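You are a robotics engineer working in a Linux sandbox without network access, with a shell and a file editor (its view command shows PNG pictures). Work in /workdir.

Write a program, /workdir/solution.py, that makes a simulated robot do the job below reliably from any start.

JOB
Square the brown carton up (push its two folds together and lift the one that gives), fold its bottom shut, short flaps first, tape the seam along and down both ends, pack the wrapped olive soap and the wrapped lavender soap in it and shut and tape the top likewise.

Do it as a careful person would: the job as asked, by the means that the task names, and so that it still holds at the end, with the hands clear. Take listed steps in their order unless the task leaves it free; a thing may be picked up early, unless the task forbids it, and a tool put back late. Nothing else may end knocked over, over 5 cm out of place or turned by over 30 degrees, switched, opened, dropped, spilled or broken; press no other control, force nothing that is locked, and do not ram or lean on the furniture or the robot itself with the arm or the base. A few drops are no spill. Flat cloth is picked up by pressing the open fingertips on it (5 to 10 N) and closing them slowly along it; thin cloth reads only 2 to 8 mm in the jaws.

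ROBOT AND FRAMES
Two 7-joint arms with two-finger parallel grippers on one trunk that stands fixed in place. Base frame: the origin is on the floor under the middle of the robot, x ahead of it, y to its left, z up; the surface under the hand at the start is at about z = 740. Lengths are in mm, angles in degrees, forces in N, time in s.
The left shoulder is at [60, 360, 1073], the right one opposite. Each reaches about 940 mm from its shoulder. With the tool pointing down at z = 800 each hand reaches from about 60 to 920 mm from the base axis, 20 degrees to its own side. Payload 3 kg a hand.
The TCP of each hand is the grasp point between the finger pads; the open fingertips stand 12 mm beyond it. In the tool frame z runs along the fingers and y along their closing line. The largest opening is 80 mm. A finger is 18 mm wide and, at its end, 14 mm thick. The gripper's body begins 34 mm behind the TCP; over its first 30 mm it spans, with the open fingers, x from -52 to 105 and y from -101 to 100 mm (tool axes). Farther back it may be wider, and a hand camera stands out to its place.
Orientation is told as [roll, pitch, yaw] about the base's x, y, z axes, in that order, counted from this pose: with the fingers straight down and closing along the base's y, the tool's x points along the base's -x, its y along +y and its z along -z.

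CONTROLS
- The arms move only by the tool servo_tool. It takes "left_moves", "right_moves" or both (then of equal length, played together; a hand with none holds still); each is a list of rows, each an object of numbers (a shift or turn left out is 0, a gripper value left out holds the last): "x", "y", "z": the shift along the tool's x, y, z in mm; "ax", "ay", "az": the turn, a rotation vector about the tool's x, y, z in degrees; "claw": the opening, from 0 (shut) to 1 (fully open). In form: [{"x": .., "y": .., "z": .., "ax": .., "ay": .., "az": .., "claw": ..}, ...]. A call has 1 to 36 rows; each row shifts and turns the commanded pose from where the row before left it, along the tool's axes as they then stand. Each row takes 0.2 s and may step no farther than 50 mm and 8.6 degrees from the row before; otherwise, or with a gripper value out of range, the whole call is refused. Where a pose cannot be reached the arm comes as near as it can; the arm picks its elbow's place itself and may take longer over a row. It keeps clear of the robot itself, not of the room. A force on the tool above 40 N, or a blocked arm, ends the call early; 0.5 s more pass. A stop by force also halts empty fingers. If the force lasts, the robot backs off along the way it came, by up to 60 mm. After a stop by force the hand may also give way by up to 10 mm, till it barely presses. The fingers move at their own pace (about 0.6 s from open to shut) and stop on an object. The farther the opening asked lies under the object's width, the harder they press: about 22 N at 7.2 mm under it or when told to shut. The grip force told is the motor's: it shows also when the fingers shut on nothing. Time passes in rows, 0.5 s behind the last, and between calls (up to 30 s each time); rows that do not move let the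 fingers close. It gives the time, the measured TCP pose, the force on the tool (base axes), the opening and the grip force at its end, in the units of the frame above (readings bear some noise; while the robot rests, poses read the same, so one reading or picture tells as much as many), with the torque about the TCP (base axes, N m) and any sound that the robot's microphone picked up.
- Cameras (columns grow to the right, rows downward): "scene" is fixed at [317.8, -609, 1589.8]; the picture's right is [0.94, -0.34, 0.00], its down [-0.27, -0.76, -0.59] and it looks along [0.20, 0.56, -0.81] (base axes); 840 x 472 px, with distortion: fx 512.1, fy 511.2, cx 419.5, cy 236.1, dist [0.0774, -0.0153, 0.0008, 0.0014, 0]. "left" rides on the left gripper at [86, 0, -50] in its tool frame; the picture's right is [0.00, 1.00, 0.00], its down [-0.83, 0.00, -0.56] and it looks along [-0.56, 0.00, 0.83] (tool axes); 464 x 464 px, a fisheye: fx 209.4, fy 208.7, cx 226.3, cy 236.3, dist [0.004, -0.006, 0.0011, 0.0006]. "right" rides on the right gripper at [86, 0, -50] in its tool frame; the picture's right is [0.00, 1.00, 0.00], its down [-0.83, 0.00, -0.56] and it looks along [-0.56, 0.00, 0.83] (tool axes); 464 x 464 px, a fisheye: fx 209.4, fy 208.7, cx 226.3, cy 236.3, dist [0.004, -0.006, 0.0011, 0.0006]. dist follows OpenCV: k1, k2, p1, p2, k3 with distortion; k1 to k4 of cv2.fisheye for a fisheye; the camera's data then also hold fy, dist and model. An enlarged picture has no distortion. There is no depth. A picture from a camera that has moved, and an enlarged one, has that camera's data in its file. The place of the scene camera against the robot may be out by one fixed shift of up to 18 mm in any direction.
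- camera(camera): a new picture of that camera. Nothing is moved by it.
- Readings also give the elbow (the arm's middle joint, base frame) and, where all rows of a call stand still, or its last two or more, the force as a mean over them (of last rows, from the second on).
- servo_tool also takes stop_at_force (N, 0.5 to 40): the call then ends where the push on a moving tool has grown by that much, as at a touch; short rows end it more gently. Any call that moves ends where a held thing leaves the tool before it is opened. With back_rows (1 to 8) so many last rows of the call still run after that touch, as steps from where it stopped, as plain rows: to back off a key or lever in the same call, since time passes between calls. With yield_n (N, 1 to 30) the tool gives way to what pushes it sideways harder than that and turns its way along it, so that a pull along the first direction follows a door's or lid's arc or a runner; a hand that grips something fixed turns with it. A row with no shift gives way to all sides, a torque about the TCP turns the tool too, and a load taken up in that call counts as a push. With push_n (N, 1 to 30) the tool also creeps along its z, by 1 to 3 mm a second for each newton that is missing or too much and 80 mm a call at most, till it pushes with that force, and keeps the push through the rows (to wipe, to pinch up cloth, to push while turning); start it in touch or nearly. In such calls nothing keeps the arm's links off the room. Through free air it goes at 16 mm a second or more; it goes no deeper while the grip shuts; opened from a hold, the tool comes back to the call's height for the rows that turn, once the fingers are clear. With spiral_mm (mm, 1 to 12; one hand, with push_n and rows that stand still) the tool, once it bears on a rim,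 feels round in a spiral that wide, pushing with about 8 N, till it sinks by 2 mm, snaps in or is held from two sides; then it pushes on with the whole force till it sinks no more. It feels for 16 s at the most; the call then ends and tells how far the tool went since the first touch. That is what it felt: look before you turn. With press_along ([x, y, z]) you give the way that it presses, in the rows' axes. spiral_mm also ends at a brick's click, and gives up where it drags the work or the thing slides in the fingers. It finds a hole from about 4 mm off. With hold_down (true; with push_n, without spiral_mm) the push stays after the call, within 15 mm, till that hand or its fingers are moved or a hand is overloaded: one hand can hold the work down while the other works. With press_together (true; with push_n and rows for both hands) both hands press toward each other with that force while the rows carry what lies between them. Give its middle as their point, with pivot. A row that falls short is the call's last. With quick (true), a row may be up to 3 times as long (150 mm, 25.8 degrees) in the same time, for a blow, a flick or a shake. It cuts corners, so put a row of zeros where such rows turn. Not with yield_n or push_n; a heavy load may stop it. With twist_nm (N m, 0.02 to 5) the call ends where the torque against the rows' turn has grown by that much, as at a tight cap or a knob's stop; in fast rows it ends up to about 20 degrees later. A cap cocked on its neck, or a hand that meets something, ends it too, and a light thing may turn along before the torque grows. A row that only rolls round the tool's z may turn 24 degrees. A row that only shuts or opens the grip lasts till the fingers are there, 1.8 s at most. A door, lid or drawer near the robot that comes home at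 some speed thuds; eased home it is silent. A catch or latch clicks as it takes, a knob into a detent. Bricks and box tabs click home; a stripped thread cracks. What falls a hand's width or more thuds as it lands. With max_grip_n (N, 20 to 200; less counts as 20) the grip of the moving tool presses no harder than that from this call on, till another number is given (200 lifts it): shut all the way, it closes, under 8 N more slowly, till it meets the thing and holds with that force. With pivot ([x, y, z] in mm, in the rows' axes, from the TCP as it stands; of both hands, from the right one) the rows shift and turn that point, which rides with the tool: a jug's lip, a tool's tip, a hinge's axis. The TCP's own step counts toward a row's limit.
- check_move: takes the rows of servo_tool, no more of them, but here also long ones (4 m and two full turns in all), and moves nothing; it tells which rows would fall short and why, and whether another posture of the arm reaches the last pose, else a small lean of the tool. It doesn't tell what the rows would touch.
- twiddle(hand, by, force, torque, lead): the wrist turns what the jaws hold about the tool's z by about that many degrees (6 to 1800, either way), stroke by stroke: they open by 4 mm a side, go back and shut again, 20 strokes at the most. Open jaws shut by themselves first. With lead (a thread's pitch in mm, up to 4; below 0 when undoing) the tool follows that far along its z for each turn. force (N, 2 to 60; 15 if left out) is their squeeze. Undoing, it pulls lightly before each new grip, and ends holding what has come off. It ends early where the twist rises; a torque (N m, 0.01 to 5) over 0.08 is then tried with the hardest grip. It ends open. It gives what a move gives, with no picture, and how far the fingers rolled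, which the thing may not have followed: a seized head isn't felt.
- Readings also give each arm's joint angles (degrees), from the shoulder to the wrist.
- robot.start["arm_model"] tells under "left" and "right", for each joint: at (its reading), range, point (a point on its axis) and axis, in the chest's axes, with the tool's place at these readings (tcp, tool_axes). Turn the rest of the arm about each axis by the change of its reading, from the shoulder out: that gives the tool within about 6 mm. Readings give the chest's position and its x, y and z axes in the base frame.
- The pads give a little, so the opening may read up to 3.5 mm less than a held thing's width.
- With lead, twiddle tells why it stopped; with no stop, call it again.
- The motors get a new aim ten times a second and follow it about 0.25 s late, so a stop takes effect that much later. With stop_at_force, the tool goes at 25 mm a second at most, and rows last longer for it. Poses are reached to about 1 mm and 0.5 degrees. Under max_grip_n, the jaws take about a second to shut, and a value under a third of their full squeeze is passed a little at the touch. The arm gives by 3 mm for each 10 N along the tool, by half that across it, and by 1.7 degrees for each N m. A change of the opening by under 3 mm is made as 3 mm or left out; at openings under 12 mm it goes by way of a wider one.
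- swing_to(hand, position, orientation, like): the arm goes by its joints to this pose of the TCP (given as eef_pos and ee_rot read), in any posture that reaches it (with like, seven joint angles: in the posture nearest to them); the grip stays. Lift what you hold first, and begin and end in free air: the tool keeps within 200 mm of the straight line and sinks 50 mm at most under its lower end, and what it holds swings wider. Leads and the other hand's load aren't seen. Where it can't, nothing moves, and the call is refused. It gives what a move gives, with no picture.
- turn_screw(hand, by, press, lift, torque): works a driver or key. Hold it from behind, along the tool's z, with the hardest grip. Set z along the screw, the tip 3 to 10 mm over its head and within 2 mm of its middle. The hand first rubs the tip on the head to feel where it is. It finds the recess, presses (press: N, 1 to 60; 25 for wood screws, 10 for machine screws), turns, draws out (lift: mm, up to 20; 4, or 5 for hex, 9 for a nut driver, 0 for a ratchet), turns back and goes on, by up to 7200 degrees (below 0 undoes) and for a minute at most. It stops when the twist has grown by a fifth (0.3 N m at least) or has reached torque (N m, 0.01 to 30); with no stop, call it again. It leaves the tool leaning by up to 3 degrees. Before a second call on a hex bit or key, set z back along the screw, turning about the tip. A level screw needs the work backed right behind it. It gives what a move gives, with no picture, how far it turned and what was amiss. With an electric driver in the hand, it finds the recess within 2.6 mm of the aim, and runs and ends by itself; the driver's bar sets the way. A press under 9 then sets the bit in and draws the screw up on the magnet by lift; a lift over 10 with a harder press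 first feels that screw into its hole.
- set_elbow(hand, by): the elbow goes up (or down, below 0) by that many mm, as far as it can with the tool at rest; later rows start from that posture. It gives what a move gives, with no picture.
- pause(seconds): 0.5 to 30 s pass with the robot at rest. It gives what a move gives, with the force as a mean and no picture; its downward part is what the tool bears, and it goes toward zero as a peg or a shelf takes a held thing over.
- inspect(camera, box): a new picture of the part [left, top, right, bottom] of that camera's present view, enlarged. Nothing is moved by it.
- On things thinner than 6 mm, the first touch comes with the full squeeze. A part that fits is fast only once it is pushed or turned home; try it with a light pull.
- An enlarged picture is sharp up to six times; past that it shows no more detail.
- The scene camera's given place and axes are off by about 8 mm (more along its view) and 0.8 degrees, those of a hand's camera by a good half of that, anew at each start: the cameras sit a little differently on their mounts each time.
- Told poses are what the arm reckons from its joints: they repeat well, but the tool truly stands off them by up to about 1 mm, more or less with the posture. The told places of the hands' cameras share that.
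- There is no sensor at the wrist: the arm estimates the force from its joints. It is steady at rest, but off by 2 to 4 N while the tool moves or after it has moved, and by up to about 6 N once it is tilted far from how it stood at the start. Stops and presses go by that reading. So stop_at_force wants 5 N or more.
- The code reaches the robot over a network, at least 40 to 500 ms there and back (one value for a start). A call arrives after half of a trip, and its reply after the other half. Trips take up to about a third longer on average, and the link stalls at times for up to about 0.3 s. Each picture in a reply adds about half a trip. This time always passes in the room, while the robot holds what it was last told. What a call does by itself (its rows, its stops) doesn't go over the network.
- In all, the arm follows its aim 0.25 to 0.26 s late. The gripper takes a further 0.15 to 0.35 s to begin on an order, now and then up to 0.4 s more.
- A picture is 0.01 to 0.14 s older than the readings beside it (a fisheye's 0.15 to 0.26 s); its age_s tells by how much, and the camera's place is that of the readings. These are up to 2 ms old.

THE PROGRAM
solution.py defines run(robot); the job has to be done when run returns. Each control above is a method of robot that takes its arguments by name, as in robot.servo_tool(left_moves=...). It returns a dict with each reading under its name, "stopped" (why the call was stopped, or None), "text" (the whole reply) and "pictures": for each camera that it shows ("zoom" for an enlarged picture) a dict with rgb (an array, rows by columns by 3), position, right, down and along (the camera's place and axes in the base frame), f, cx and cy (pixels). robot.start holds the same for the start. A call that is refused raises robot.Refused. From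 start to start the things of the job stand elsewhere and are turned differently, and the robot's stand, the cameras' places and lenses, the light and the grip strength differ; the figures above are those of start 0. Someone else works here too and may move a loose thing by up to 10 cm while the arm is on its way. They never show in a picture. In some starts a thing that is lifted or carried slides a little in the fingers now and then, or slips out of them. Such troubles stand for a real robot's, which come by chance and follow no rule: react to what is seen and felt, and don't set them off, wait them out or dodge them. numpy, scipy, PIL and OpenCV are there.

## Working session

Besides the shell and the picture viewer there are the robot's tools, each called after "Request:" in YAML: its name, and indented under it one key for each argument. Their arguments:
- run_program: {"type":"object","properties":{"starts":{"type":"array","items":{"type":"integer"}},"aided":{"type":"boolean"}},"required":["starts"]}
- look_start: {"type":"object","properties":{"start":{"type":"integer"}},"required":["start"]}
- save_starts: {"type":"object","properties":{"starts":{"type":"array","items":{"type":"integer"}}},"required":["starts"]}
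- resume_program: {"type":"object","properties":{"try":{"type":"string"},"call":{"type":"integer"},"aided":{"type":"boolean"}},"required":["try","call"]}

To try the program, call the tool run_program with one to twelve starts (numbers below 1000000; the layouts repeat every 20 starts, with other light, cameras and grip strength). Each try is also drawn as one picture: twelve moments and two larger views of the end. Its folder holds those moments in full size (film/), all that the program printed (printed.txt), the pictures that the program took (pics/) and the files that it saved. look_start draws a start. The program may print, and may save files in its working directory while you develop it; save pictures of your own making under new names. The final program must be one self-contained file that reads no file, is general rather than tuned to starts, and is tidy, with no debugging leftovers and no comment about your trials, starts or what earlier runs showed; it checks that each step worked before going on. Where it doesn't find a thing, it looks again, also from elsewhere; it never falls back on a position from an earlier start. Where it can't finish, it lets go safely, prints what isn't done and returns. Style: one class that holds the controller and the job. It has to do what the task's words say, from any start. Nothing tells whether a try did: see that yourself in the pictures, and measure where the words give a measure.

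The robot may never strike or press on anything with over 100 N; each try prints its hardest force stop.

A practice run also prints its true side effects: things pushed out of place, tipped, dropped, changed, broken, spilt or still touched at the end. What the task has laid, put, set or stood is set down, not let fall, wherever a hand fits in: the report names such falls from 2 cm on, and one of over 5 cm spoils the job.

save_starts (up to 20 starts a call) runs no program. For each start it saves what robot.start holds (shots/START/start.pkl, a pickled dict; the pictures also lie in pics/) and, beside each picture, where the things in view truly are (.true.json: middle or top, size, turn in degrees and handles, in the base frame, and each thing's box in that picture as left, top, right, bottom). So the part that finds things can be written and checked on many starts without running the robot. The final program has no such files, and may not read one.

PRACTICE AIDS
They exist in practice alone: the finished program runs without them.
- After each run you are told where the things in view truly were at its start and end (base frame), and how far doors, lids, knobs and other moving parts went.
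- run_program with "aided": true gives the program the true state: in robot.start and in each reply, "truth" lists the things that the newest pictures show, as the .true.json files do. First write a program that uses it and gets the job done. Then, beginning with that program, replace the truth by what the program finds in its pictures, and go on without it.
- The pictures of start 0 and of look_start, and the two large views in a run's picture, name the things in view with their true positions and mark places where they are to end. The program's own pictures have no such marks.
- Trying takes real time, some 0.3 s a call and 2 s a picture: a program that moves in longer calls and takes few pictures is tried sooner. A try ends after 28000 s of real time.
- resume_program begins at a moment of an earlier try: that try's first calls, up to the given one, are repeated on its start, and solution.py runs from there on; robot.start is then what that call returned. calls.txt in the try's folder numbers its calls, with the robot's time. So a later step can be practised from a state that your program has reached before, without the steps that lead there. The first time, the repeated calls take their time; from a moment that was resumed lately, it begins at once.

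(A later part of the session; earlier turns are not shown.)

```bash
cd /workdir; cat src/d_square.py src/e_shut.py src/g_pack.py
```

```text
    # ---- squaring the carton up ----

    def see_flat(self):
        for attempt in range(3):
            if attempt == 0:
                self.both([[(vec(self.carton[0], self.carton[1] + side * 170, 1000), leaning(hand, 10))
                            for hand, side in HANDS.items()]], opening=0)
            found = self.find_flat(self.overview(attempt + 1) if attempt else self.look(*HANDS))
            if found is not None:
                self.carton = found
                dbg_flat(self)  #D
                return
        raise RuntimeError('the flat carton cannot be found')

    def route_flat(self, start):
        """Places for the flat carton to slide through: to where it has room to turn, round, and on to the spot."""
        goal = self.spot[:2] - (0, END_WALL / 2)
        turn = wrap(-90 - start[2])
        part = turn / max(1, math.ceil(abs(turn) / 70))

        def route(via, spacing):
            way = [start, vec(*via, start[2]), vec(*via, start[2] + part)]
            way += [vec(*goal, start[2] + part)] * int(part == turn)
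            return np.vstack([start] + [np.linspace(a, b, 2 + int(max(abs(b - a) / spacing)))[1:]
                                        for a, b in zip(way, way[1:])])

        def merit(via):
            lack = [min(room(self.obstacles, place, (-186, 186), (-127, 127)) - 20,
                        room(self.ground, place, (-60, 60), (-60, 60)), 0) for place in route(via, (40, 40, 12))[1:]]
            return 5 * sum(lack) - np.linalg.norm(via - goal)

        vias = [goal + (x, y) for x in range(-120, 61, 20) for y in range(-100, 41, 20)]
        return route(max(vias, key=merit), (9, 9, 2.5))

    def slide_flat(self):
        """Press on the flat carton with a fingertip of each hand and slide it to the work spot."""
        for _ in range(7):
            self.see_flat()
            off = placed(self.carton, (-END_WALL / 2, 0, 0))[:2] - self.spot[:2]
            if np.linalg.norm(off) < 15 and abs(wrap(self.carton[2] + 90)) < 4:
                self.sweep = []
                return
            way = self.route_flat(self.carton)
            print('route', way[0], way[-1])  #D
            middle = (way[0][2] + way[-1][2]) / 2
            toward = rot(Z, -middle) @ Y
            far = min(160 / max(abs(toward[0]), 0.01), 105 / max(abs(toward[1]), 0.01))

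            holds = {'left': toward * far, 'right': toward * (far - 210)}
            if np.linalg.norm(placed(way[0], holds['left'])[:2] - SHOULDERS['left']) > 850:
                holds, way = {'right': toward * (far - 40)}, way[:15]

            def pressing(places, height):
                return {hand: [stretched(hand, placed(place, hold + Z * height), rot(Z, place[2] - middle) @ leaning(hand, 0))
                               for place in places] for hand, hold in holds.items()}

            for height, step in ((150, 35), (30, 35), (13, 4)):
                self.need(self.move(**pressing(way[:1], height), step=step, opening=0), 'the flat carton is out of reach')
            self.move(**pressing([way[0]] * 8, 13), loaded=True, push_n=10)
            dbg(self, 'pressed'); dbg_q(self, 'q')  #D
            self.move(**pressing(way[1:], 13), loaded=True, push_n=10)
            dbg(self, 'slid'); dbg_q(self, 'q')  #D
            self.move(**{hand: [self.shifted(hand, 0, 0, 80)] for hand in holds}, step=20)
            self.carton = way[-1]
        raise RuntimeError('the flat carton does not slide to the work spot')

    def watch(self, middle, height):
        """Views of the carton from above its left and its right side."""
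        for hand, side in HANDS.items():
            self.swing(hand, (vec(middle[0], middle[1] + side * 160, height + 220), leaning(hand, 15)))
        return self.look(*HANDS)

    def see_tube(self, guess):
        """The place of the lying carton and the angle of its end walls."""
        views = self.watch(guess, TABLE + 150)
        fits = [self.fit(views, ['card'], tube_shape, (*guess[:3], angle), (15, 15, 4, 10)) for angle in (85, 45, 8)]
        found, grade = max(fits, key=lambda f: f[1])
        print('tube', found, round(grade, 2), dbg_true('brown carton'), TRUTH.get('brown carton right wall', {}).get('now'))  #D
        self.need(grade > 0.7, 'the carton cannot be found while it is squared up')
        return found

    def square_up(self):
        """Push the two folds together, lift the one that gives, and fold on past square so that it stays."""
        place = vec(*placed(self.carton, (-75, 0, 0))[:2], self.carton[2])
        turn = rot(Z, place[2] + 90)

        def stop(push, lean):
            return tip(placed(place, (push - 130, 0, 0.8 * (lean - 5))), turn @ leaning('left', lean), (9, 0, 12))

        def fold(angle, push, press, lean):
            corner = (110 + END_WALL * cos(angle) - push, 0, 7 + END_WALL * sin(angle) - press)
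            return tip(placed(place, corner), turn @ leaning('right', -lean), (-9, 0, 1.3))

        apart = stop(-12, 5), fold(2.3, -12, 0, 15)
        self.both([[raised(pose, height) for pose in apart] for height in (120, 15)], opening=80)
        self.both([[raised(pose, 3) for pose in apart]], step=5)
        self.both([apart], step=0.6, loaded=True)
        push = 9
        for _ in range(2):
            self.both([(stop(push, 5), fold(2.3, push, 0, 15))], step=3, loaded=True)
            dbg(self, f'squeezed {push:.1f}')  #D
            push = min(push + (29 - (self.force('left')[1] - self.force('right')[1]) / 2) / 2.2, 20)
        # angle of the end walls, lean of the left hand, squeeze let out, press from above, lean of the right hand
        stages = ((6, 5, 0, 0, 15), (12, 5, 2, 0, 15), (20, 5, 5, 1, 15), (30, 8, 7, 1, 15), (45, 14, 8, 1, 20),
                  (60, 20, 9, 2, 25), (75, 20, 9, 2, 30), (88, 20, 10, 6, 35))
        for angle, left_lean, ease, press, lean in stages:
            self.both([(stop(push - ease, left_lean), fold(angle, push - ease, press, lean))], step=5, loaded=True)
            if angle in (12, 45, 75, 88): dbg(self, f'angle {angle}', 'left')  #D
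        self.go('left', self.shifted('left', 0, 40, 20), self.shifted('left', 0, 170, 200), step=20)
        self.go('right', fold(104, -36, 6, 42), *[fold(angle, -36, 6, 42) for angle in (114, 122)], step=6, loaded=True)
        dbg(self, 'over', 'right')  #D
        self.feel('right', *[fold(angle, -36, 6, 42) for angle in (128, 135, 142)], force=15, step=5, loaded=True)
        dbg(self, 'limit', 'right')  #D
        self.go('right', *[fold(angle, -30, -2, 35) for angle in range(125, 70, -10)], step=8)
        self.go('right', self.shifted('right', 0, -40, 100))
        self.carton = self.see_tube(place + (0, -30, 0))
        self.need(self.carton[3] > 70, 'the carton does not stay square')

    # ---- turning the carton ----

    def see_standing(self, long_angle, short_angle):
        """Find the standing carton anew; gives the angle of its upper long flaps."""
        for _ in range(3):
            views = self.watch(self.carton, self.rim)
            found, grade = self.fit(views, ['card', 'roll'],
                                    lambda p: standing_shape(p, self.rim, min(p[3], 90), short_angle, p[4]),
                                    (*self.carton[:3], long_angle, 0), (12, 12, 5, -10, 6))
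            dbg_standing(self, found, grade)  #D
            if grade > 0.8:
                self.carton, self.skew = found[:3], found[4]
                return found[3]
            self.rise()
            for patch in self.patches(self.overview(2), ['card', 'roll'], self.rim, bridge=4)[:1]:
                x, y, yaw = long_axis(patch)[0]
                self.carton = vec(x, y, self.carton[2] + wrap(yaw - self.carton[2], 180))
        raise RuntimeError('the carton does not stand as it should')

    def pinch(self, middle, half, yaw, roll, tilt=0):
        """The carton between the left fingertips, which are its pivot, and the open right ones, which roll it."""
        turn = rot(Z, yaw)
        return (tip(middle + turn @ Y * half, turn @ leaning('left', 55), (-9, 0, 12)),
                tip(middle - turn @ Y * half, turn @ rot(X, -tilt) @ level(roll), (9 * min(tilt, 1), 0, 12)))

    def stand_on_top(self):
        """A quarter turn that brings the bottom flaps up."""
        yaw = wrap(self.carton[2] + 90)
        middle = vec(*placed(self.carton, (END_WALL / 2 * cos(self.carton[3]), 0, 0))[:2], TABLE + 88)
        self.go('right', (middle + (0, -260, 220), level(-90)), opening=80)
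        self.jaws(0, 'left')
        self.both([self.pinch(middle + Z * 150, HALF_LENGTH + 80, yaw, -25), self.pinch(middle, HALF_LENGTH + 20, yaw, -25)])
        self.both([self.pinch(middle, HALF_LENGTH - 4, yaw, -25)], step=4, loaded=True)
        dbg(self, 'pinched')  #D
        self.both([self.pinch(middle + Z * 80, HALF_LENGTH - 4, yaw, roll) for roll in (-25, 20, 65)], step=10, loaded=True)
        middle[2] = TABLE + FLAP + HEIGHT / 2
        self.both([self.pinch(middle, HALF_LENGTH - 4, yaw, 65)], step=5, loaded=True)
        dbg(self, 'down')  #D
        self.both([self.pinch(middle, HALF_LENGTH + 20, yaw, 65)], step=5, loaded=True)
        self.both([self.pinch(middle + Z * 60, HALF_LENGTH + 90, yaw, 30), self.pinch(middle + Z * 200, HALF_LENGTH + 130, yaw, -90)])
        self.carton = vec(*placed((*middle[:2], yaw), (-10, 0, 0))[:2], yaw - 90)
        self.see_standing(0, 0)

    def steer(self):
        """Take the carton by a long flap and slide it round till it stands on the work spot, its seam along x."""
        start = vec(*self.carton[:2], wrap(self.carton[2] + 45, 180) - 45)

        def by_flap(place, height=0):
            return placed(place, (0, HALF_WIDTH - 2, FLAP - 15 + height), self.rim), down(place[2])

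        self.go('right', self.shifted('right', 0, -150, 0))
        self.go('left', by_flap(start, 80), opening=45)
        self.go('left', by_flap(start), step=15)
        self.jaws(0, 'left')
        dbg(self, f"flap held {self.width('left')}")  #D
        self.go('left', *[by_flap(place) for place in np.linspace(start, self.spot, 16)[1:]], step=15, loaded=True)
        self.let_go('left', 40, 80)
        self.carton = self.spot
        self.see_standing(0, 0)

    # ---- folding the flaps ----

    def at(self, along, across, height):
        """A point over the standing carton: along its seam, to the left of it, above its rim."""
        return placed(self.carton, (along, across, height), self.rim)

    def mirrored(self, across, height, lean, along=0):
        return [tip(self.at(side * along, side * across, height), rot(Z, self.carton[2]) @ leaning(hand, lean))
                for hand, side in HANDS.items()]

    def spread_long_flaps(self):
        """Bend the long flaps outward, so that a hand fits between them, and draw the walls square by them."""
        shear = 75 * sin(self.skew)

        def pushing(angle, along):
            return self.mirrored(66 + 46 * sin(angle), 46 * cos(angle) + 4 * sin(angle), 20, along)

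        square = -2 * np.sign(shear)
        self.both([self.mirrored(50, 120, 20, shear)], opening=0)
        self.both([self.mirrored(50, 46, 20, shear)], step=15)
        self.both([pushing(angle, np.interp(angle, (15, 60), (shear, square))) for angle in np.linspace(0, 85, 15)],
                  step=8, loaded=True)
        dbg(self, 'spread')  #D
        self.both([pushing(angle, square) for angle in (70, 50, 25)] + [self.mirrored(90, 130, 20)], step=12, loaded=True)
        self.see_standing(-42, 0)

    def fold_short_flaps(self):
        """Stroke both short flaps in at once, so far past flat that they spring back to flat.

        Each hand works with its inner finger and holds against the other: the carton slides easily.
        """
        def fingers(out, height):
            return [tip(self.at(side * out, 0, height), rot(Z, self.carton[2]) @ rot(Y, side * 10) @ leaning(hand, 0),
                        (0, -54, 12)) for hand, side in HANDS.items()]

        def stroking(angle):
            radius = 62 - angle * 0.26
            return fingers(111.5 - radius * sin(angle) + 2 * cos(angle), radius * cos(angle) + 2 * sin(angle) - 4)

        self.both([fingers(135, 130), fingers(130, 60)], opening=80)
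        dbg_q(self, 'q')  #D
        self.both([stroking(angle) for angle in range(0, 91, 10)] + [fingers(72, -36)], step=7, loaded=True)
        dbg(self, 'stroked', 'left')  #D
        self.both([fingers(90, -36)], step=4, loaded=True)
        dbg(self, 'creased', 'left')  #D
        self.both([fingers(72, -36), fingers(72, 25), fingers(90, 130)], step=12, loaded=True)
        self.see_standing(-42, 90)

    def fold_long_flaps(self):
        """Push both long flaps up from outside and down flat."""
        def pushing(angle):
            radius = 48 - angle / 20
            return self.mirrored(76 - radius * sin(angle) + 8 * cos(angle), radius * cos(angle) + 6 * sin(angle), 25)

        self.both([self.mirrored(165, 130, 25), self.mirrored(160, 48, 25)], opening=0)
        self.both([pushing(angle) for angle in np.linspace(0, 90, 16)] + [self.mirrored(32, 0, 25)], step=7, loaded=True)
        dbg(self, 'long', 'scene')  #D
        self.both([pushing(angle) for angle in (80, 65, 50, 30)] + [self.mirrored(100, 130, 25)], step=12, loaded=True)
        self.see_standing(48, 90)

    # ---- packing ----

    def turn_over(self):
        """A half turn that stands the carton on its taped bottom."""
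        yaw, middle = self.carton[2], self.at(0, 0, -HEIGHT / 2 - 4)
        self.go('right', (middle + (0, -240, 200), level(-180)), opening=80)
        self.jaws(0, 'left')
        self.both([self.pinch(middle + Z * 130, HALF_WIDTH + 90, yaw, -180), self.pinch(middle, HALF_WIDTH + 20, yaw, -180)])
        self.both([self.pinch(middle, HALF_WIDTH - 5, yaw, -180)], step=4, loaded=True)
        dbg(self, 'pinched')  #D
        middle[2] = TABLE + 190
        self.both([self.pinch(middle, HALF_WIDTH - 5, yaw, roll) for roll in (-180, -120, -60, 0)], step=10, loaded=True)
        dbg(self, 'turned', 'left')  #D
        middle[2] = TABLE + HEIGHT / 2 + 6
        self.both([self.pinch(middle + Z * 40, HALF_WIDTH - 5, yaw, 0, 18), self.pinch(middle, HALF_WIDTH - 5, yaw, 0, 18)],
                  step=6, loaded=True)
        dbg(self, 'down', 'left')  #D
        self.both([self.pinch(middle, HALF_WIDTH + 20, yaw, 0, 18)], step=5, loaded=True)
        self.both([self.pinch(middle + Z * 90, HALF_WIDTH + 80, yaw, 0), self.pinch(middle + Z * 250, HALF_WIDTH + 130, yaw, -90)])
        self.rim = TABLE + HEIGHT + 2
        self.see_standing(0, 0)

    def pack_soap(self, name, floor):
        """Lay a soap across the middle of the carton, clear of the short flaps' swing."""
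        def over(foot):
            return self.soap_grip(name, self.carton - (0, 0, 90), 30, foot)

        for _ in range(4):
            self.go('right', self.shifted('right', 0, -200, 0))
            self.park_soap(name, packing=True)
            if not self.pick_soap(name, 30):
                continue
            lifted = self.shifted('left', 0, 15, self.rim + 110 - TABLE - 50)
            if (self.move(left=[lifted]) and self.swing('left', over(self.rim + 110), elbow_out=35)
                    and self.move(left=[over(self.rim)], step=20)):
                self.feel('left', over(floor - 3), force=8, step=4)
            dbg(self, f'set {self.pose("left")[0][2] - over(0)[0][2]:.1f} {self.width("left")}', 'right')  #D
            dbg_q(self, 'q')  #D
            blocked = self.width('left') > 30 and self.pose('left')[0][2] > over(floor + 18)[0][2]
            if not blocked:
                self.jaws(64, 'left')
            self.go('left', (vec(*self.pose('left')[0][:2], lifted[0][2]), self.pose('left')[1]), step=15)
            if blocked:
                self.go('left', lifted)
                self.set_soap(name, self.soaps[name], 30)
                self.rise()
            self.hover('left', self.carton - (0, 0, 90))
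            inside = self.find_soap(self.look('left'), name, foot=floor)
            print('inside', inside, TRUTH.get(f'wrapped {name} soap'))  #D
            self.see_standing(-42, 0)
            if inside is not None and np.linalg.norm(inside[:2] - self.carton[:2]) < 80:
                self.soaps[name] = inside
                return
        raise RuntimeError(f'the {name} soap does not go into the carton')

    def pack(self):
        self.spread_long_flaps()
        floor = TABLE + 3
        for name in sorted(self.soaps, key=lambda name: (self.soaps[name][3], self.soaps[name][0])):
            self.pack_soap(name, floor)
            floor += self.soaps[name][3]
```

```bash
cd /workdir; cat dev/b.py; ls dev tmp | head -120; cat tmp/x_look.py tmp/x_step.py; cat dev/p.sh dev/g.sh; cat dev/ed.py; cat dev/dbg.py 2>/dev/null
```

```text
"""build: b.py [final] [until=STEP] [from=RUNPREFIX:STEP]"""
import sys, glob, re, base64, zlib
o = dict(a.split('=') if '=' in a else (a, 1) for a in sys.argv[1:])
src = ''.join(open(f).read() for f in sorted(glob.glob('/workdir/src/*.py')))
if 'final' in o:
    src = ''.join(l for l in src.splitlines(True) if not l.rstrip().endswith('#D'))
else:
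    res = None
    if 'from' in o:
        r, st = o['from'].split(':'); f = glob.glob(f'/workdir/runs/{r}*/state_{st}_*.pkl')[0]
        n = int(re.search(r'_(\d+)\.pkl', f).group(1)); res = (int(st), n, base64.b64encode(zlib.compress(open(f, 'rb').read())).decode())
        print('resume', f.split('/')[-2], 'call', n)
    src += open('/workdir/dev/dbg.py').read() + f"\nRESUME = {res!r}\nUNTIL = {o.get('until')!r}\n"
    if 'extra' in o: src += open(o['extra']).read()
open('/workdir/solution.py', 'w').write(src); compile(src, 'solution.py', 'exec')
dev:
b.py
dbg.py
e1.py
ed.py
f.py
g.sh
kin.py
kin2.py
lib.py
m.py
off.py
p.sh
vt.py
z.py

tmp:
a.jpg
b.jpg
col.py
e.py
k1.py
k2.py
k3.py
k4.py
lay.png
lay.py
sc0.jpg
sc12.jpg
sc18.jpg
sc6.jpg
t.py
t1.py
t2.py
t3.py
t4.py
t5.py
t6.py
t7.py
x.py
x_grip.py
x_look.py
x_step.py
x_t.py


_work = Packer.work
def _w(c):
    try: _work(c)
    except RuntimeError as e:
        import traceback; _b.print('FAILED', e); print('FAILED', e, [f.name for f in traceback.extract_tb(e.__traceback__)][2:]); dbg_q(c, 'q'); return
Packer.work = _w

_tape = Packer.tape
def _t(c):
    _tape(c)
    c.both([[(c.at(side * 190, side * 130, 110), rot(Z, -25) @ leaning(hand, 10)) for hand, side in HANDS.items()]], opening=80)
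    dbg_q(c, 'tapelook'); vs = c.look(*HANDS)
    for v, e in zip(vs, (1, -1)):
        u, w = pixels(v, c.at(e * 105, 0, -20)).round().astype(int).tolist()
        c.call('inspect', camera=v['hand'], box=[max(u - 80, 0), max(w - 80, 0), u + 80, w + 80])
    c.rise(); c.watch(c.carton, c.rim)
_t.__name__ = 'tape'
Packer.tape = _t

_persist = Packer.persist
Packer.persist = lambda c, step, recover=None, tries=4: _persist(c, step, recover, min(tries, 3))
exec_look = None
_call = Packer.call
def _c(c, control, **a):
    if getattr(c, 'stepping', 0) and control == 'servo_tool' and set(a) == {'right_moves'}:
        for row in a['right_moves']:
            n = len(c.heard); r = _call(c, control, right_moves=[row])
            p, R = c.pose('right'); R = R @ rot(Y, GUN_LEAN); at = rot(Z, -c.carton[2]) @ (p + R @ TOOL_DOWN @ (vec(*GUN_ROLLER) - GUN_GRIP) - c.at(0, 0, 0))
            if c.heard[n:]: print('      sound', at[[0, 2]].round(), round(c.state['clock'], 1), c.heard[n:])
            if r['stopped']: break
        return r
    return _call(c, control, **a)
Packer.call = _c
_roll = Packer.roll_tape
def _r(c):
    c.stepping = c.rim < 900
    try: _roll(c)
    finally: c.stepping = 0
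Packer.roll_tape = _r
#!/bin/sh
# compact view of a run's log: p.sh RUNPREFIX_startN [tail-n]
d=$(ls -d /workdir/runs/${1:-*} | tail -1)
f=$d/log.txt; [ -f $f ] || f=$d/printed.txt
grep -v '^\.\.\.\.' $f | tail -${2:-300} | sed -E 's/\.0([],])/\1/g; s/ +/ /g; s/\. / /g; s/\.\]/]/g; s/the force on the tool changed.*/touch/' | cut -c1-200
#!/bin/sh
# taping part of a log: g.sh RUN first last
sh /workdir/dev/p.sh $1 2000 | sed -n '/^== 9/,$p' | grep -v -E "^(q |carry|gun \[|\[[0-9]+\] standing)" | sed -E 's/rolled to //; s/in-hand \[[^]]*\] //; s/ C \[.* t:[^ ]*//' | sed -n "${2:-1},${3:-22}p" | cut -c1-${4:-135}
def sub(f, a, b):
    f = '/workdir/src/' + f if '/' not in f else f
    s = open(f).read(); assert s.count(a) == 1, (f, s.count(a), a[:60]); open(f, 'w').write(s.replace(a, b))
def cut(f, a, b, new):
    """replace from the start of a up to (not including) b"""
    f = '/workdir/src/' + f if '/' not in f else f
    s = open(f).read(); i = s.index(a); j = s.index(b, i + 1) if b else len(s); open(f, 'w').write(s[:i] + new + s[j:])


import json as _json
np.set_printoptions(precision=1, suppress=True, linewidth=200)
TRUTH = {}
import builtins as _b
def print(*a, **k):
    if 'Fake' in globals(): return _b.print(*a, **k)
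    with open('log.txt', 'a') as f: _b.print(*a, file=f)
CALLS = [0]


def dbg_reply(c, control, reply):
    CALLS[0] += 1
    if control in ('servo_tool', 'swing_to'):
        with open('q.txt', 'a') as f: _b.print(CALLS[0], control[:5], round(c.state['clock'], 1), *[f"{h[0]} {c.pose(h)[0].round().astype(int).tolist()} {np.round(c.state[h + '_joint angles']).astype(int).tolist()} {round(c.width(h))}" for h in HANDS], file=f)
    for ln in reply.get('text', '').split('\n'):
        if ln and not ln.startswith(('clock', 'left_', 'right_', 'chest', 'left joints', 'right joints', 'stopped', 'taken', 'stops so far')) and 'times; it has' not in ln and 'hardest press' not in ln and not ln.startswith('heard: rip'):
            print('   >>', CALLS[0], ln[:160])
    if reply.get('stopped'): print('   STOP', CALLS[0], reply['stopped'][:300 if 'limit' in reply['stopped'] else 75], 'FL', c.force('left').round(), 'FR', c.force('right').round())
    t = reply.get('truth')
    if t and control == 'camera':
        for x in (t['things'] if isinstance(t, dict) else t): TRUTH[x['name']] = x


def dbg_true(name):
    x = TRUTH.get(name)
    return None if x is None else vec(*x['centre'][:2], x['yaw'])


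def dbg(c, tag, cam=None):
    s = f"[{CALLS[0]}|{c.state['clock']:.0f}s] {tag}"
    if cam and 'truth' in c.robot.start:
        TRUTH.clear(); c.call('camera', camera=cam); T = TRUTH
        g = lambda n: T.get('brown carton ' + n, {}).get('now', float('nan'))
        k = T.get('brown carton', {})
        s += f" C {k.get('centre')} y{k.get('yaw')} t{k.get('tilt')} W{g('right wall'):.0f}"
        for e in ('bottom', 'top'):
            s += f" {e[0]}:" + ','.join(f"{g(w + ' ' + e + ' flap'):.0f}" for w in ('left', 'right', 'front', 'back'))
    print(s, 'FL', c.force('left').round(), 'FR', c.force('right').round())


def dbg_q(c, tag):
    print(tag, *[f"{h[0]} {c.pose(h)[0].round()} q{np.round(c.state[h + '_joint angles']).astype(int)}" for h in HANDS])


def dbg_save(c, stage):
    d = {}
    for k, v in c.__dict__.items():
        if k in ('robot', 'state', 'heard'): continue
        d[k] = v
    import pickle
    STEP[0] += 1
    pickle.dump(d, open(f'state_{STEP[0]}_{CALLS[0]}.pkl', 'wb'))
    print(f'== {STEP[0]} {stage.__name__} call {CALLS[0]}')


def dbg_flat(c):
    t = dbg_true('brown carton')
    if t is not None:
        t[:2] = placed(t, (75, 0, 0))[:2]; print('flat', c.carton, 'err', wrap(c.carton - t))
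    else: print('flat', c.carton)


def dbg_survey(c):
    dbg_flat(c)
    for n, p in list(c.soaps.items()) + [('gun', c.gun)]:
        t = dbg_true('red tape gun' if n == 'gun' else f'wrapped {n} soap')
        print(n, p, 'err', None if t is None else wrap(p[:3] - t, 180))
    print('spot', c.spot, 'leaflet', dbg_true('leaflet'))
    im = np.dstack([(c.ground > 0) * 160, (c.ground > 0) * 160, (c.obstacles < 0) * 255]).astype(np.uint8)
    for part in flat_shape(c.carton) + [np.vstack(soap_shape(s)) for s in c.soaps.values()] + [placed(c.spot, block((-113, 113), (-78, 78), [0]))]:
        cv2.polylines(im, [cv2.convexHull(cells(part))], True, (255, 255, 255))
    cv2.imwrite('map.png', im[::-1, ::-1])


STEP = [0]


def dbg_steps(c, steps):
    a = 0
    if RESUME:
        import pickle, base64, zlib
        a, CALLS[0], blob = RESUME
        c.__dict__.update(pickle.loads(zlib.decompress(base64.b64decode(blob))))
    STEP[0] = a
    return steps[a:int(UNTIL) if UNTIL else None]


def dbg_box():
    """true (x, y, yaw) of the standing carton's middle"""
    T = TRUTH; k = T.get('brown carton')
    if not k: return None
    P = [T['brown carton ' + w + ' wall']['centre'] for w in ('left', 'right') if 'brown carton ' + w + ' wall' in T]
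    if len(P) < 2:
        if 'brown carton back wall' not in T: return None
        P = [k['centre'], T['brown carton back wall']['centre']]
    return vec(*np.mean(P, 0)[:2], k['yaw'])


def dbg_standing(c, found, grade):
    t = dbg_box(); g = lambda n: TRUTH.get('brown carton ' + n, {}).get('now', float('nan'))
    s = '' if t is None else f"err {wrap(found[:3] - t, 180)} W{g('right wall'):.0f}" + ''.join(f" {e[0]}:" + ','.join(f"{g(w + ' ' + e + ' flap'):.0f}" for w in ('left', 'right', 'front', 'back')) for e in ('bottom', 'top'))
    print(f'[{CALLS[0]}] standing', found, round(grade, 2), s)


def dbg_gun(c, tag):
    s = ''
    if 'truth' in c.robot.start:
        TRUTH.pop('red tape gun', None); c.call('camera', camera='right'); g = TRUTH.get('red tape gun'); p, R = c.pose('right'); R = R @ rot(Y, GUN_LEAN)
        if g:
            a, b = vec(*g['centre']), vec(*g['handles'][0]); d = R.T @ (a - b); turn = math.degrees(math.atan2(d[1], -d[0])) - 10.1
            roll = a + R @ rot(Z, -turn) @ rot(Y, math.degrees(math.atan2(d[2], -d[0]))) @ vec(-141.3, -50.3, 3); K = rot(Z, c.carton[2]); O = c.at(0, 0, 0)
            s = f"true {K.T @ (roll - O)} in-hand {R.T @ (roll - p) - TOOL_DOWN @ (vec(*GUN_ROLLER) - GUN_GRIP)} turn {turn:.1f} pitch {math.degrees(math.atan2(d[2], -d[0])):.1f}"
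    print(f'[{CALLS[0]}] {tag}', s, 'FR', c.force('right').round(), 'FL', c.force('left').round(), 'w', c.width('right'), ''.join(s[0] for s in c.heard))
```

```bash
cd /workdir; cat tmp/t7.py; cat dev/kin2.py
```

```text
exec(open('/workdir/dev/off.py').read())
exec(open('/workdir/dev/kin2.py').read().replace('import pickle, numpy as np',''))
c, fs = load_run('048_start6', 9); c.gun_slip = 0
arm = Arm('right'); rng = np.random.default_rng(0)
Q0 = vec(13, 2, 32, 157, 130, 76, -44) + rng.normal(0, 1, (40, 7)) * (40, 25, 40, 5, 15, 15, 15)
def best(w):
    q, e, P = arm.ik(np.tile(w[0], (40, 1)), np.tile(w[1], (40, 1, 1)), Q0, it=25)
    m = np.where((e < 1) & (q[:, 4] > 0), arm.margin(q).min(1), -9); return m.max(), q[m.argmax()]

for GUN_LEAN, yaw, lean in ((17, 10, 60), (17, 20, 60), (17, 0, 50), (17, 10, 50), (8, 0, 60), (0, 0, 60)):
  out = []
  for y in (60, 100, 140, 170, 200):
    row = []
    for x in (450, 480, 520, 560):
        c.carton = vec(x, y, yaw); ms = []
        for c.rim in (917, 843):
            ms += [best(c.roller(*a))[0] for a in ((-129, 2, lean), (-113, -60, lean))]
        row.append(f'{min(ms):2.0f}')
    out.append(f'y{y}: ' + ' '.join(row))
  print((GUN_LEAN, yaw, lean), ' | '.join(out))
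import pickle, numpy as np
_s = pickle.load(open('/workdir/shots/0/start.pkl', 'rb'))
def rotm(ax, ang):
    K = np.array([[0, -ax[2], ax[1]], [ax[2], 0, -ax[0]], [-ax[1], ax[0], 0]])
    return np.eye(3) + np.sin(ang)[:, None, None] * K + (1 - np.cos(ang))[:, None, None] * (K @ K)
class Arm:
    """batched FK / IK"""
    def __init__(s, hand, start=_s):
        m = start['arm_model'][hand]; s.at = np.array(m['at']); s.rng = np.array(m['range'])
        c = np.array(start['chest position'])
        s.pt = np.array(m['point']) + c; s.ax = np.array(m['axis']); s.tcp = np.array(m['tcp']) + c; s.R = np.array(m['tool_axes']).T
        s.ax /= np.linalg.norm(s.ax, axis=1, keepdims=True)
    def fk(s, q):
        n = len(q); R = np.tile(np.eye(3), (n, 1, 1)); t = np.zeros((n, 3)); P = []; Ax = []
        for i in range(7):
            J = rotm(s.ax[i], np.radians(q[:, i] - s.at[i]))
            P.append(R @ s.pt[i] + t); Ax.append(R @ s.ax[i])
            t = t + np.einsum('nij,nj->ni', R, s.pt[i] - J @ s.pt[i]); R = R @ J
        return R @ s.tcp + t, R @ s.R, np.stack(P, 1), np.stack(Ax, 1)
    def err(s, q, p, R):
        x, Q, P, Ax = s.fk(q); D = R @ Q.transpose(0, 2, 1)
        v = np.stack([D[:, 2, 1] - D[:, 1, 2], D[:, 0, 2] - D[:, 2, 0], D[:, 1, 0] - D[:, 0, 1]], 1) / 2
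        sn = np.linalg.norm(v, axis=1, keepdims=True) + 1e-12; an = np.arctan2(sn, (np.trace(D, axis1=1, axis2=2)[:, None] - 1) / 2)
        return np.concatenate([(p - x) / 300, v / sn * an], 1), np.concatenate([np.cross(Ax, x[:, None] - P) / 300, Ax], 2).transpose(0, 2, 1), P
    def ik(s, p, R, q0, it=30, pull=0.15):
        q = np.array(q0, float)
        for k in range(it):
            e, J, P = s.err(q, p, R)
            Ji = J.transpose(0, 2, 1) @ np.linalg.inv(J @ J.transpose(0, 2, 1) + 1e-4 * np.eye(6))
            g = (np.exp(-(q - s.rng[:, 0]) / 12) - np.exp(-(s.rng[:, 1] - q) / 12)) * pull * (k < it - 4)
            dq = np.einsum('nij,nj->ni', Ji, e - np.einsum('nij,nj->ni', J, g)) + g
            dq *= np.minimum(1, 0.25 / (np.abs(dq).max(1, keepdims=True) + 1e-9))
            q = np.clip(q + np.degrees(dq), s.rng[:, 0], s.rng[:, 1])
        e, J, P = s.err(q, p, R)
        return q, np.linalg.norm(e, axis=1) * 300, P
    def margin(s, q): return np.minimum(q - s.rng[:, 0], s.rng[:, 1] - q)
```

```bash
cd /workdir; ls runs | tail -30; for s in 6 14 9; do echo == $s; sh dev/g.sh 051_start$s 1 40 170; done
```

```text
046_start12
046_start19
046_start3
046_start8
047_start0
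047_start10
047_start13
047_start2
047_start4
047_start5
048_start0
048_start13
048_start19
048_start4
048_start6
048_start7
049_start0
049_start10
049_start12
049_start13
049_start6
049_start7
050_start13
050_start14
050_start17
050_start6
050_start9
051_start14
051_start6
051_start9
== 6
== 9 fold_long_flaps call 142
[147|245s] held FL [-3 -1 17] FR [ 1 1 -0]
grip 19.5
[158] start true [146.5 3.3 -65.6] turn 0.3 pitch 1.3 FR [-0 1 -9] FL [-5 -2 17] w 22.0 
[160] (112, -68) true [126.5 3.2 -67.5] turn 2.9 pitch 1.3 FR [ 6 0 -8] FL [-5 -2 18] w 22.8 
[162] (104, 20) true [105.2 3 20.4] turn 0.6 pitch 0.9 FR [ 2 0 -7] FL [-4 -2 18] w 22.0 rr
 STOP 163 stopped in row 8 (right hand): touch
[164] touch -0.4 true [105.2 3 13.4] turn 0.7 pitch 0.9 FR [ 2 -0 -1] FL [-5 -2 18] w 22.0 rrr
[166] (20, 11) true [22.4 1.5 13.4] turn 0.4 pitch 0.6 FR [ 4 -1 2] FL [-4 -2 17] w 22.0 rr
[170] (-100, 11) true [-95.3 0.3 13.6] turn 0.5 pitch 0.0 FR [ 4 -2 4] FL [-2 0 -1] w 22.0 rrr
[176] (-113, -60) true [-124.4 -2.3 -76 ] turn -4.8 pitch -0.7 FR [-2 -2 -5] FL [-3 0 17] w 23.6 
Trying again, as the tape does not take hold.
 >> 179 heard: snap
[197|354s] held FL [-5 1 19] FR [ 1 1 -0]
grip 19.5
[208] start true [148.1 6.8 -66.6] turn 0.3 pitch 2.3 FR [ 1 1 -8] FL [-4 -0 18] w 22.0 s
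[210] (112, -68) true [127.6 3.5 -68.5] turn 2.8 pitch 1.2 FR [ 6 1 -7] FL [-4 -0 18] w 22.8 
[212] (104, 20) true [106.3 3.5 20.4] turn 0.5 pitch 0.9 FR [ 0 -0 -6] FL [-4 -1 18] w 22.0 rr
 STOP 213 stopped in row 8 (right hand): touch
[214] touch 0.9 true [106 3.5 13.5] turn 0.3 pitch 1.0 FR [ 2 0 -2] FL [-3 -1 18] w 22.0 rrr
[216] (20, 11) true [21.3 1.9 13.4] turn 0.5 pitch 0.4 FR [ 4 1 -0] FL [-3 -1 17] w 22.0 rr
[220] (-100, 11) true [-97.9 2.9 13 ] turn 0.4 pitch 1.1 FR [3 3 1] FL [-0 -1 0] w 22.0 rrr
[226] (-113, -60) true [-124.2 1.1 -70.5] turn -3.7 pitch 0.2 FR [-2 -1 -6] FL [-5 -1 18] w 23.2 
Trying again, as the tape does not take hold.
 >> 229 heard: snap
[247|464s] held FL [-5 1 20] FR [-0 -1 0]
grip 19.6
[258] start true [148.4 1.9 -65.6] turn 0.4 pitch 1.0 FR [ 2 0 -8] FL [-3 0 17] w 22.0 s
[260] (112, -68) true [127.9 0.8 -68.4] turn 2.6 pitch 0.6 FR [ 7 -0 -6] FL [-3 0 17] w 22.4 
[262] (104, 20) true [105.6 1 20.5] turn 0.3 pitch 0.1 FR [ 2 -2 -8] FL [-3 0 18] w 22.0 rr
 STOP 263 stopped in row 8 (right hand): touch
[264] touch 0.4 true [106.9 1 13.4] turn 0.4 pitch 0.2 FR [ 2 -0 -3] FL [-2 0 17] w 22.0 rrr
[266] (20, 11) true [21.1 0.3 13.4] turn 0.7 pitch 0.7 FR [ 4 -0 1] FL [-3 1 19] w 22.0 rr
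[270] (-100, 11) true [-98.3 0.4 13 ] turn 0.3 pitch 0.6 FR [ 2 -1 -0] FL [-1 -0 2] w 22.0 rrr
[276] (-113, -60) true [-123.9 -2.1 -71.2] turn -3.5 pitch -0.3 FR [-1 -1 -6] FL [-3 0 17] w 23.2 
FAILED the tape does not take hold ['_t', 'tape', '<lambda>', 'persist', 'lay_tape', '_r', 'roll_tape', 'roll', 'need']
== 14
== 9 fold_long_flaps call 144
[149|261s] held FL [-3 -1 19] FR [0 0 0]
grip 43.1
[161] start true [149 -1 -68] turn 0.6 pitch -0.4 FR [-1 1 -1] FL [-1 -2 19] w 21.8 
[163] (112, -68) true [125.1 -1.5 -67.7] turn 0.7 pitch -0.2 FR [ 5 5 -1] FL [-2 -2 18] w 22.1 
[165] (104, 20) true [108.8 0.2 19 ] turn 0.8 pitch -0.3 FR [-0 1 -4] FL [-1 -0 17] w 21.8 rr
 STOP 166 stopped in row 8 (right hand): touch
[167] touch -0.4 true [105.7 -1.2 13.7] turn 0.2 pitch -0.7 FR [ 0 0 -2] FL [-1 -0 17] w 21.8 rrr
[169] (20, 11) true [21.4 1.4 13.4] turn 0.5 pitch -0.3 FR [-1 -0 4] FL [-1 -0 19] w 21.8 rr
 >> 170 left hand out of reach, approached as far as the arm can: row 12 (row 12: joint 2, 4 at its end (1 is at the shoulder); short by 20.0 mm and 0.0 degrees)
Trying again, as the left hand does not get through.
 >> 173 heard: snap
 STOP 175 stopped in row 6 (right hand): touch
[190|354s] held FL [-2 0 18] FR [-0 -1 0]
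grip 43.1
[201] start true [147.3 -0.1 -66.5] turn 0.3 pitch -0.5 FR [-1 0 -2] FL [-0 0 18] w 21.8 rrs
[203] (112, -68) true [127.3 -1.2 -67.2] turn 1.4 pitch -0.2 FR [ 6 3 -2] FL [-2 -1 17] w 22.1 
[205] (104, 20) true [108.1 -0.6 19.9] turn 1.0 pitch -0.6 FR [-3 1 -3] FL [-0 1 17] w 21.8 rrr
 STOP 206 stopped in row 8 (right hand): touch
[207] touch -0.2 true [107.2 -2.8 13.1] turn 0.9 pitch -1.2 FR [-2 2 2] FL [-0 0 17] w 21.8 rrr
[209] (20, 11) true [21.3 -1.6 13.6] turn 0.1 pitch -1.1 FR [0 1 6] FL [-0 0 17] w 21.8 rr
 >> 210 left hand out of reach, approached as far as the arm can: row 12 (row 12: joint 2, 4 at its end (1 is at the shoulder); short by 20.0 mm and 0.0 degrees)
Trying again, as the left hand does not get through.
 >> 213 heard: snap
 STOP 215 stopped in row 5 (right hand): touch
[230|448s] held FL [-3 -1 17] FR [ 1 0 -1]
grip 42.6
[242] start true [146.6 -0.3 -66.7] turn 0.4 pitch -0.1 FR [ 0 0 -3] FL [ 1 1 17] w 21.8 rrs
[244] (112, -68) true [127.8 -3.2 -67.5] turn 1.6 pitch -0.7 FR [ 5 4 -1] FL [-0 0 16] w 22.1 
[246] (104, 20) true [107 -2.4 20 ] turn 0.7 pitch -0.8 FR [-0 1 -3] FL [ 1 -1 17] w 21.8 rrr
 STOP 247 stopped in row 9 (right hand): touch
[248] touch 0.1 true [104.4 -2.3 13.5] turn 0.3 pitch -0.6 FR [-1 -0 -2] FL [ 1 -1 17] w 21.8 rrr
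[250] (20, 11) true [22.2 -1.9 13.4] turn 0.4 pitch -0.8 FR [1 1 8] FL [ 1 0 17] w 21.8 rr
 >> 251 left hand out of reach, approached as far as the arm can: row 12 (row 12: joint 2, 4 at its end (1 is at the shoulder); short by 20.0 mm and 0.0 degrees)
FAILED the left hand does not get through ['_t', 'tape', '<lambda>', 'persist', 'lay_tape', '_r', 'roll_tape', 'go', 'need']
== 9
== 9 fold_long_flaps call 152
[157|277s] held FL [-4 1 18] FR [ 0 -2 1]
grip 42.0
 >> 165 right hand out of reach, approached as far as the arm can: row 32 (row 32: the arm would meet the other arm; short by 19.0 mm and 0.0 degrees)
Trying again, as the right hand does not get through.
 STOP 170 stopped in row 5 (right hand): touch
[185|345s] held FL [-2 1 18] FR [ 0 -1 0]
grip 42.0
 >> 193 right hand out of reach, approached as far as the arm can: row 33 (row 33: the arm would meet the other arm; short by 20.0 mm and 0.0 degrees)
Trying again, as the right hand does not get through.
[213|412s] held FL [-3 -0 18] FR [ 1 -1 1]
grip 41.8
 >> 221 right hand out of reach, approached as far as the arm can: row 33 (row 33: the arm would meet the other arm; short by 20.0 mm and 0.0 degrees)
FAILED the right hand does not get through ['_t', 'tape', '<lambda>', 'persist', 'lay_tape', 'carry_gun', 'go', 'need']
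```

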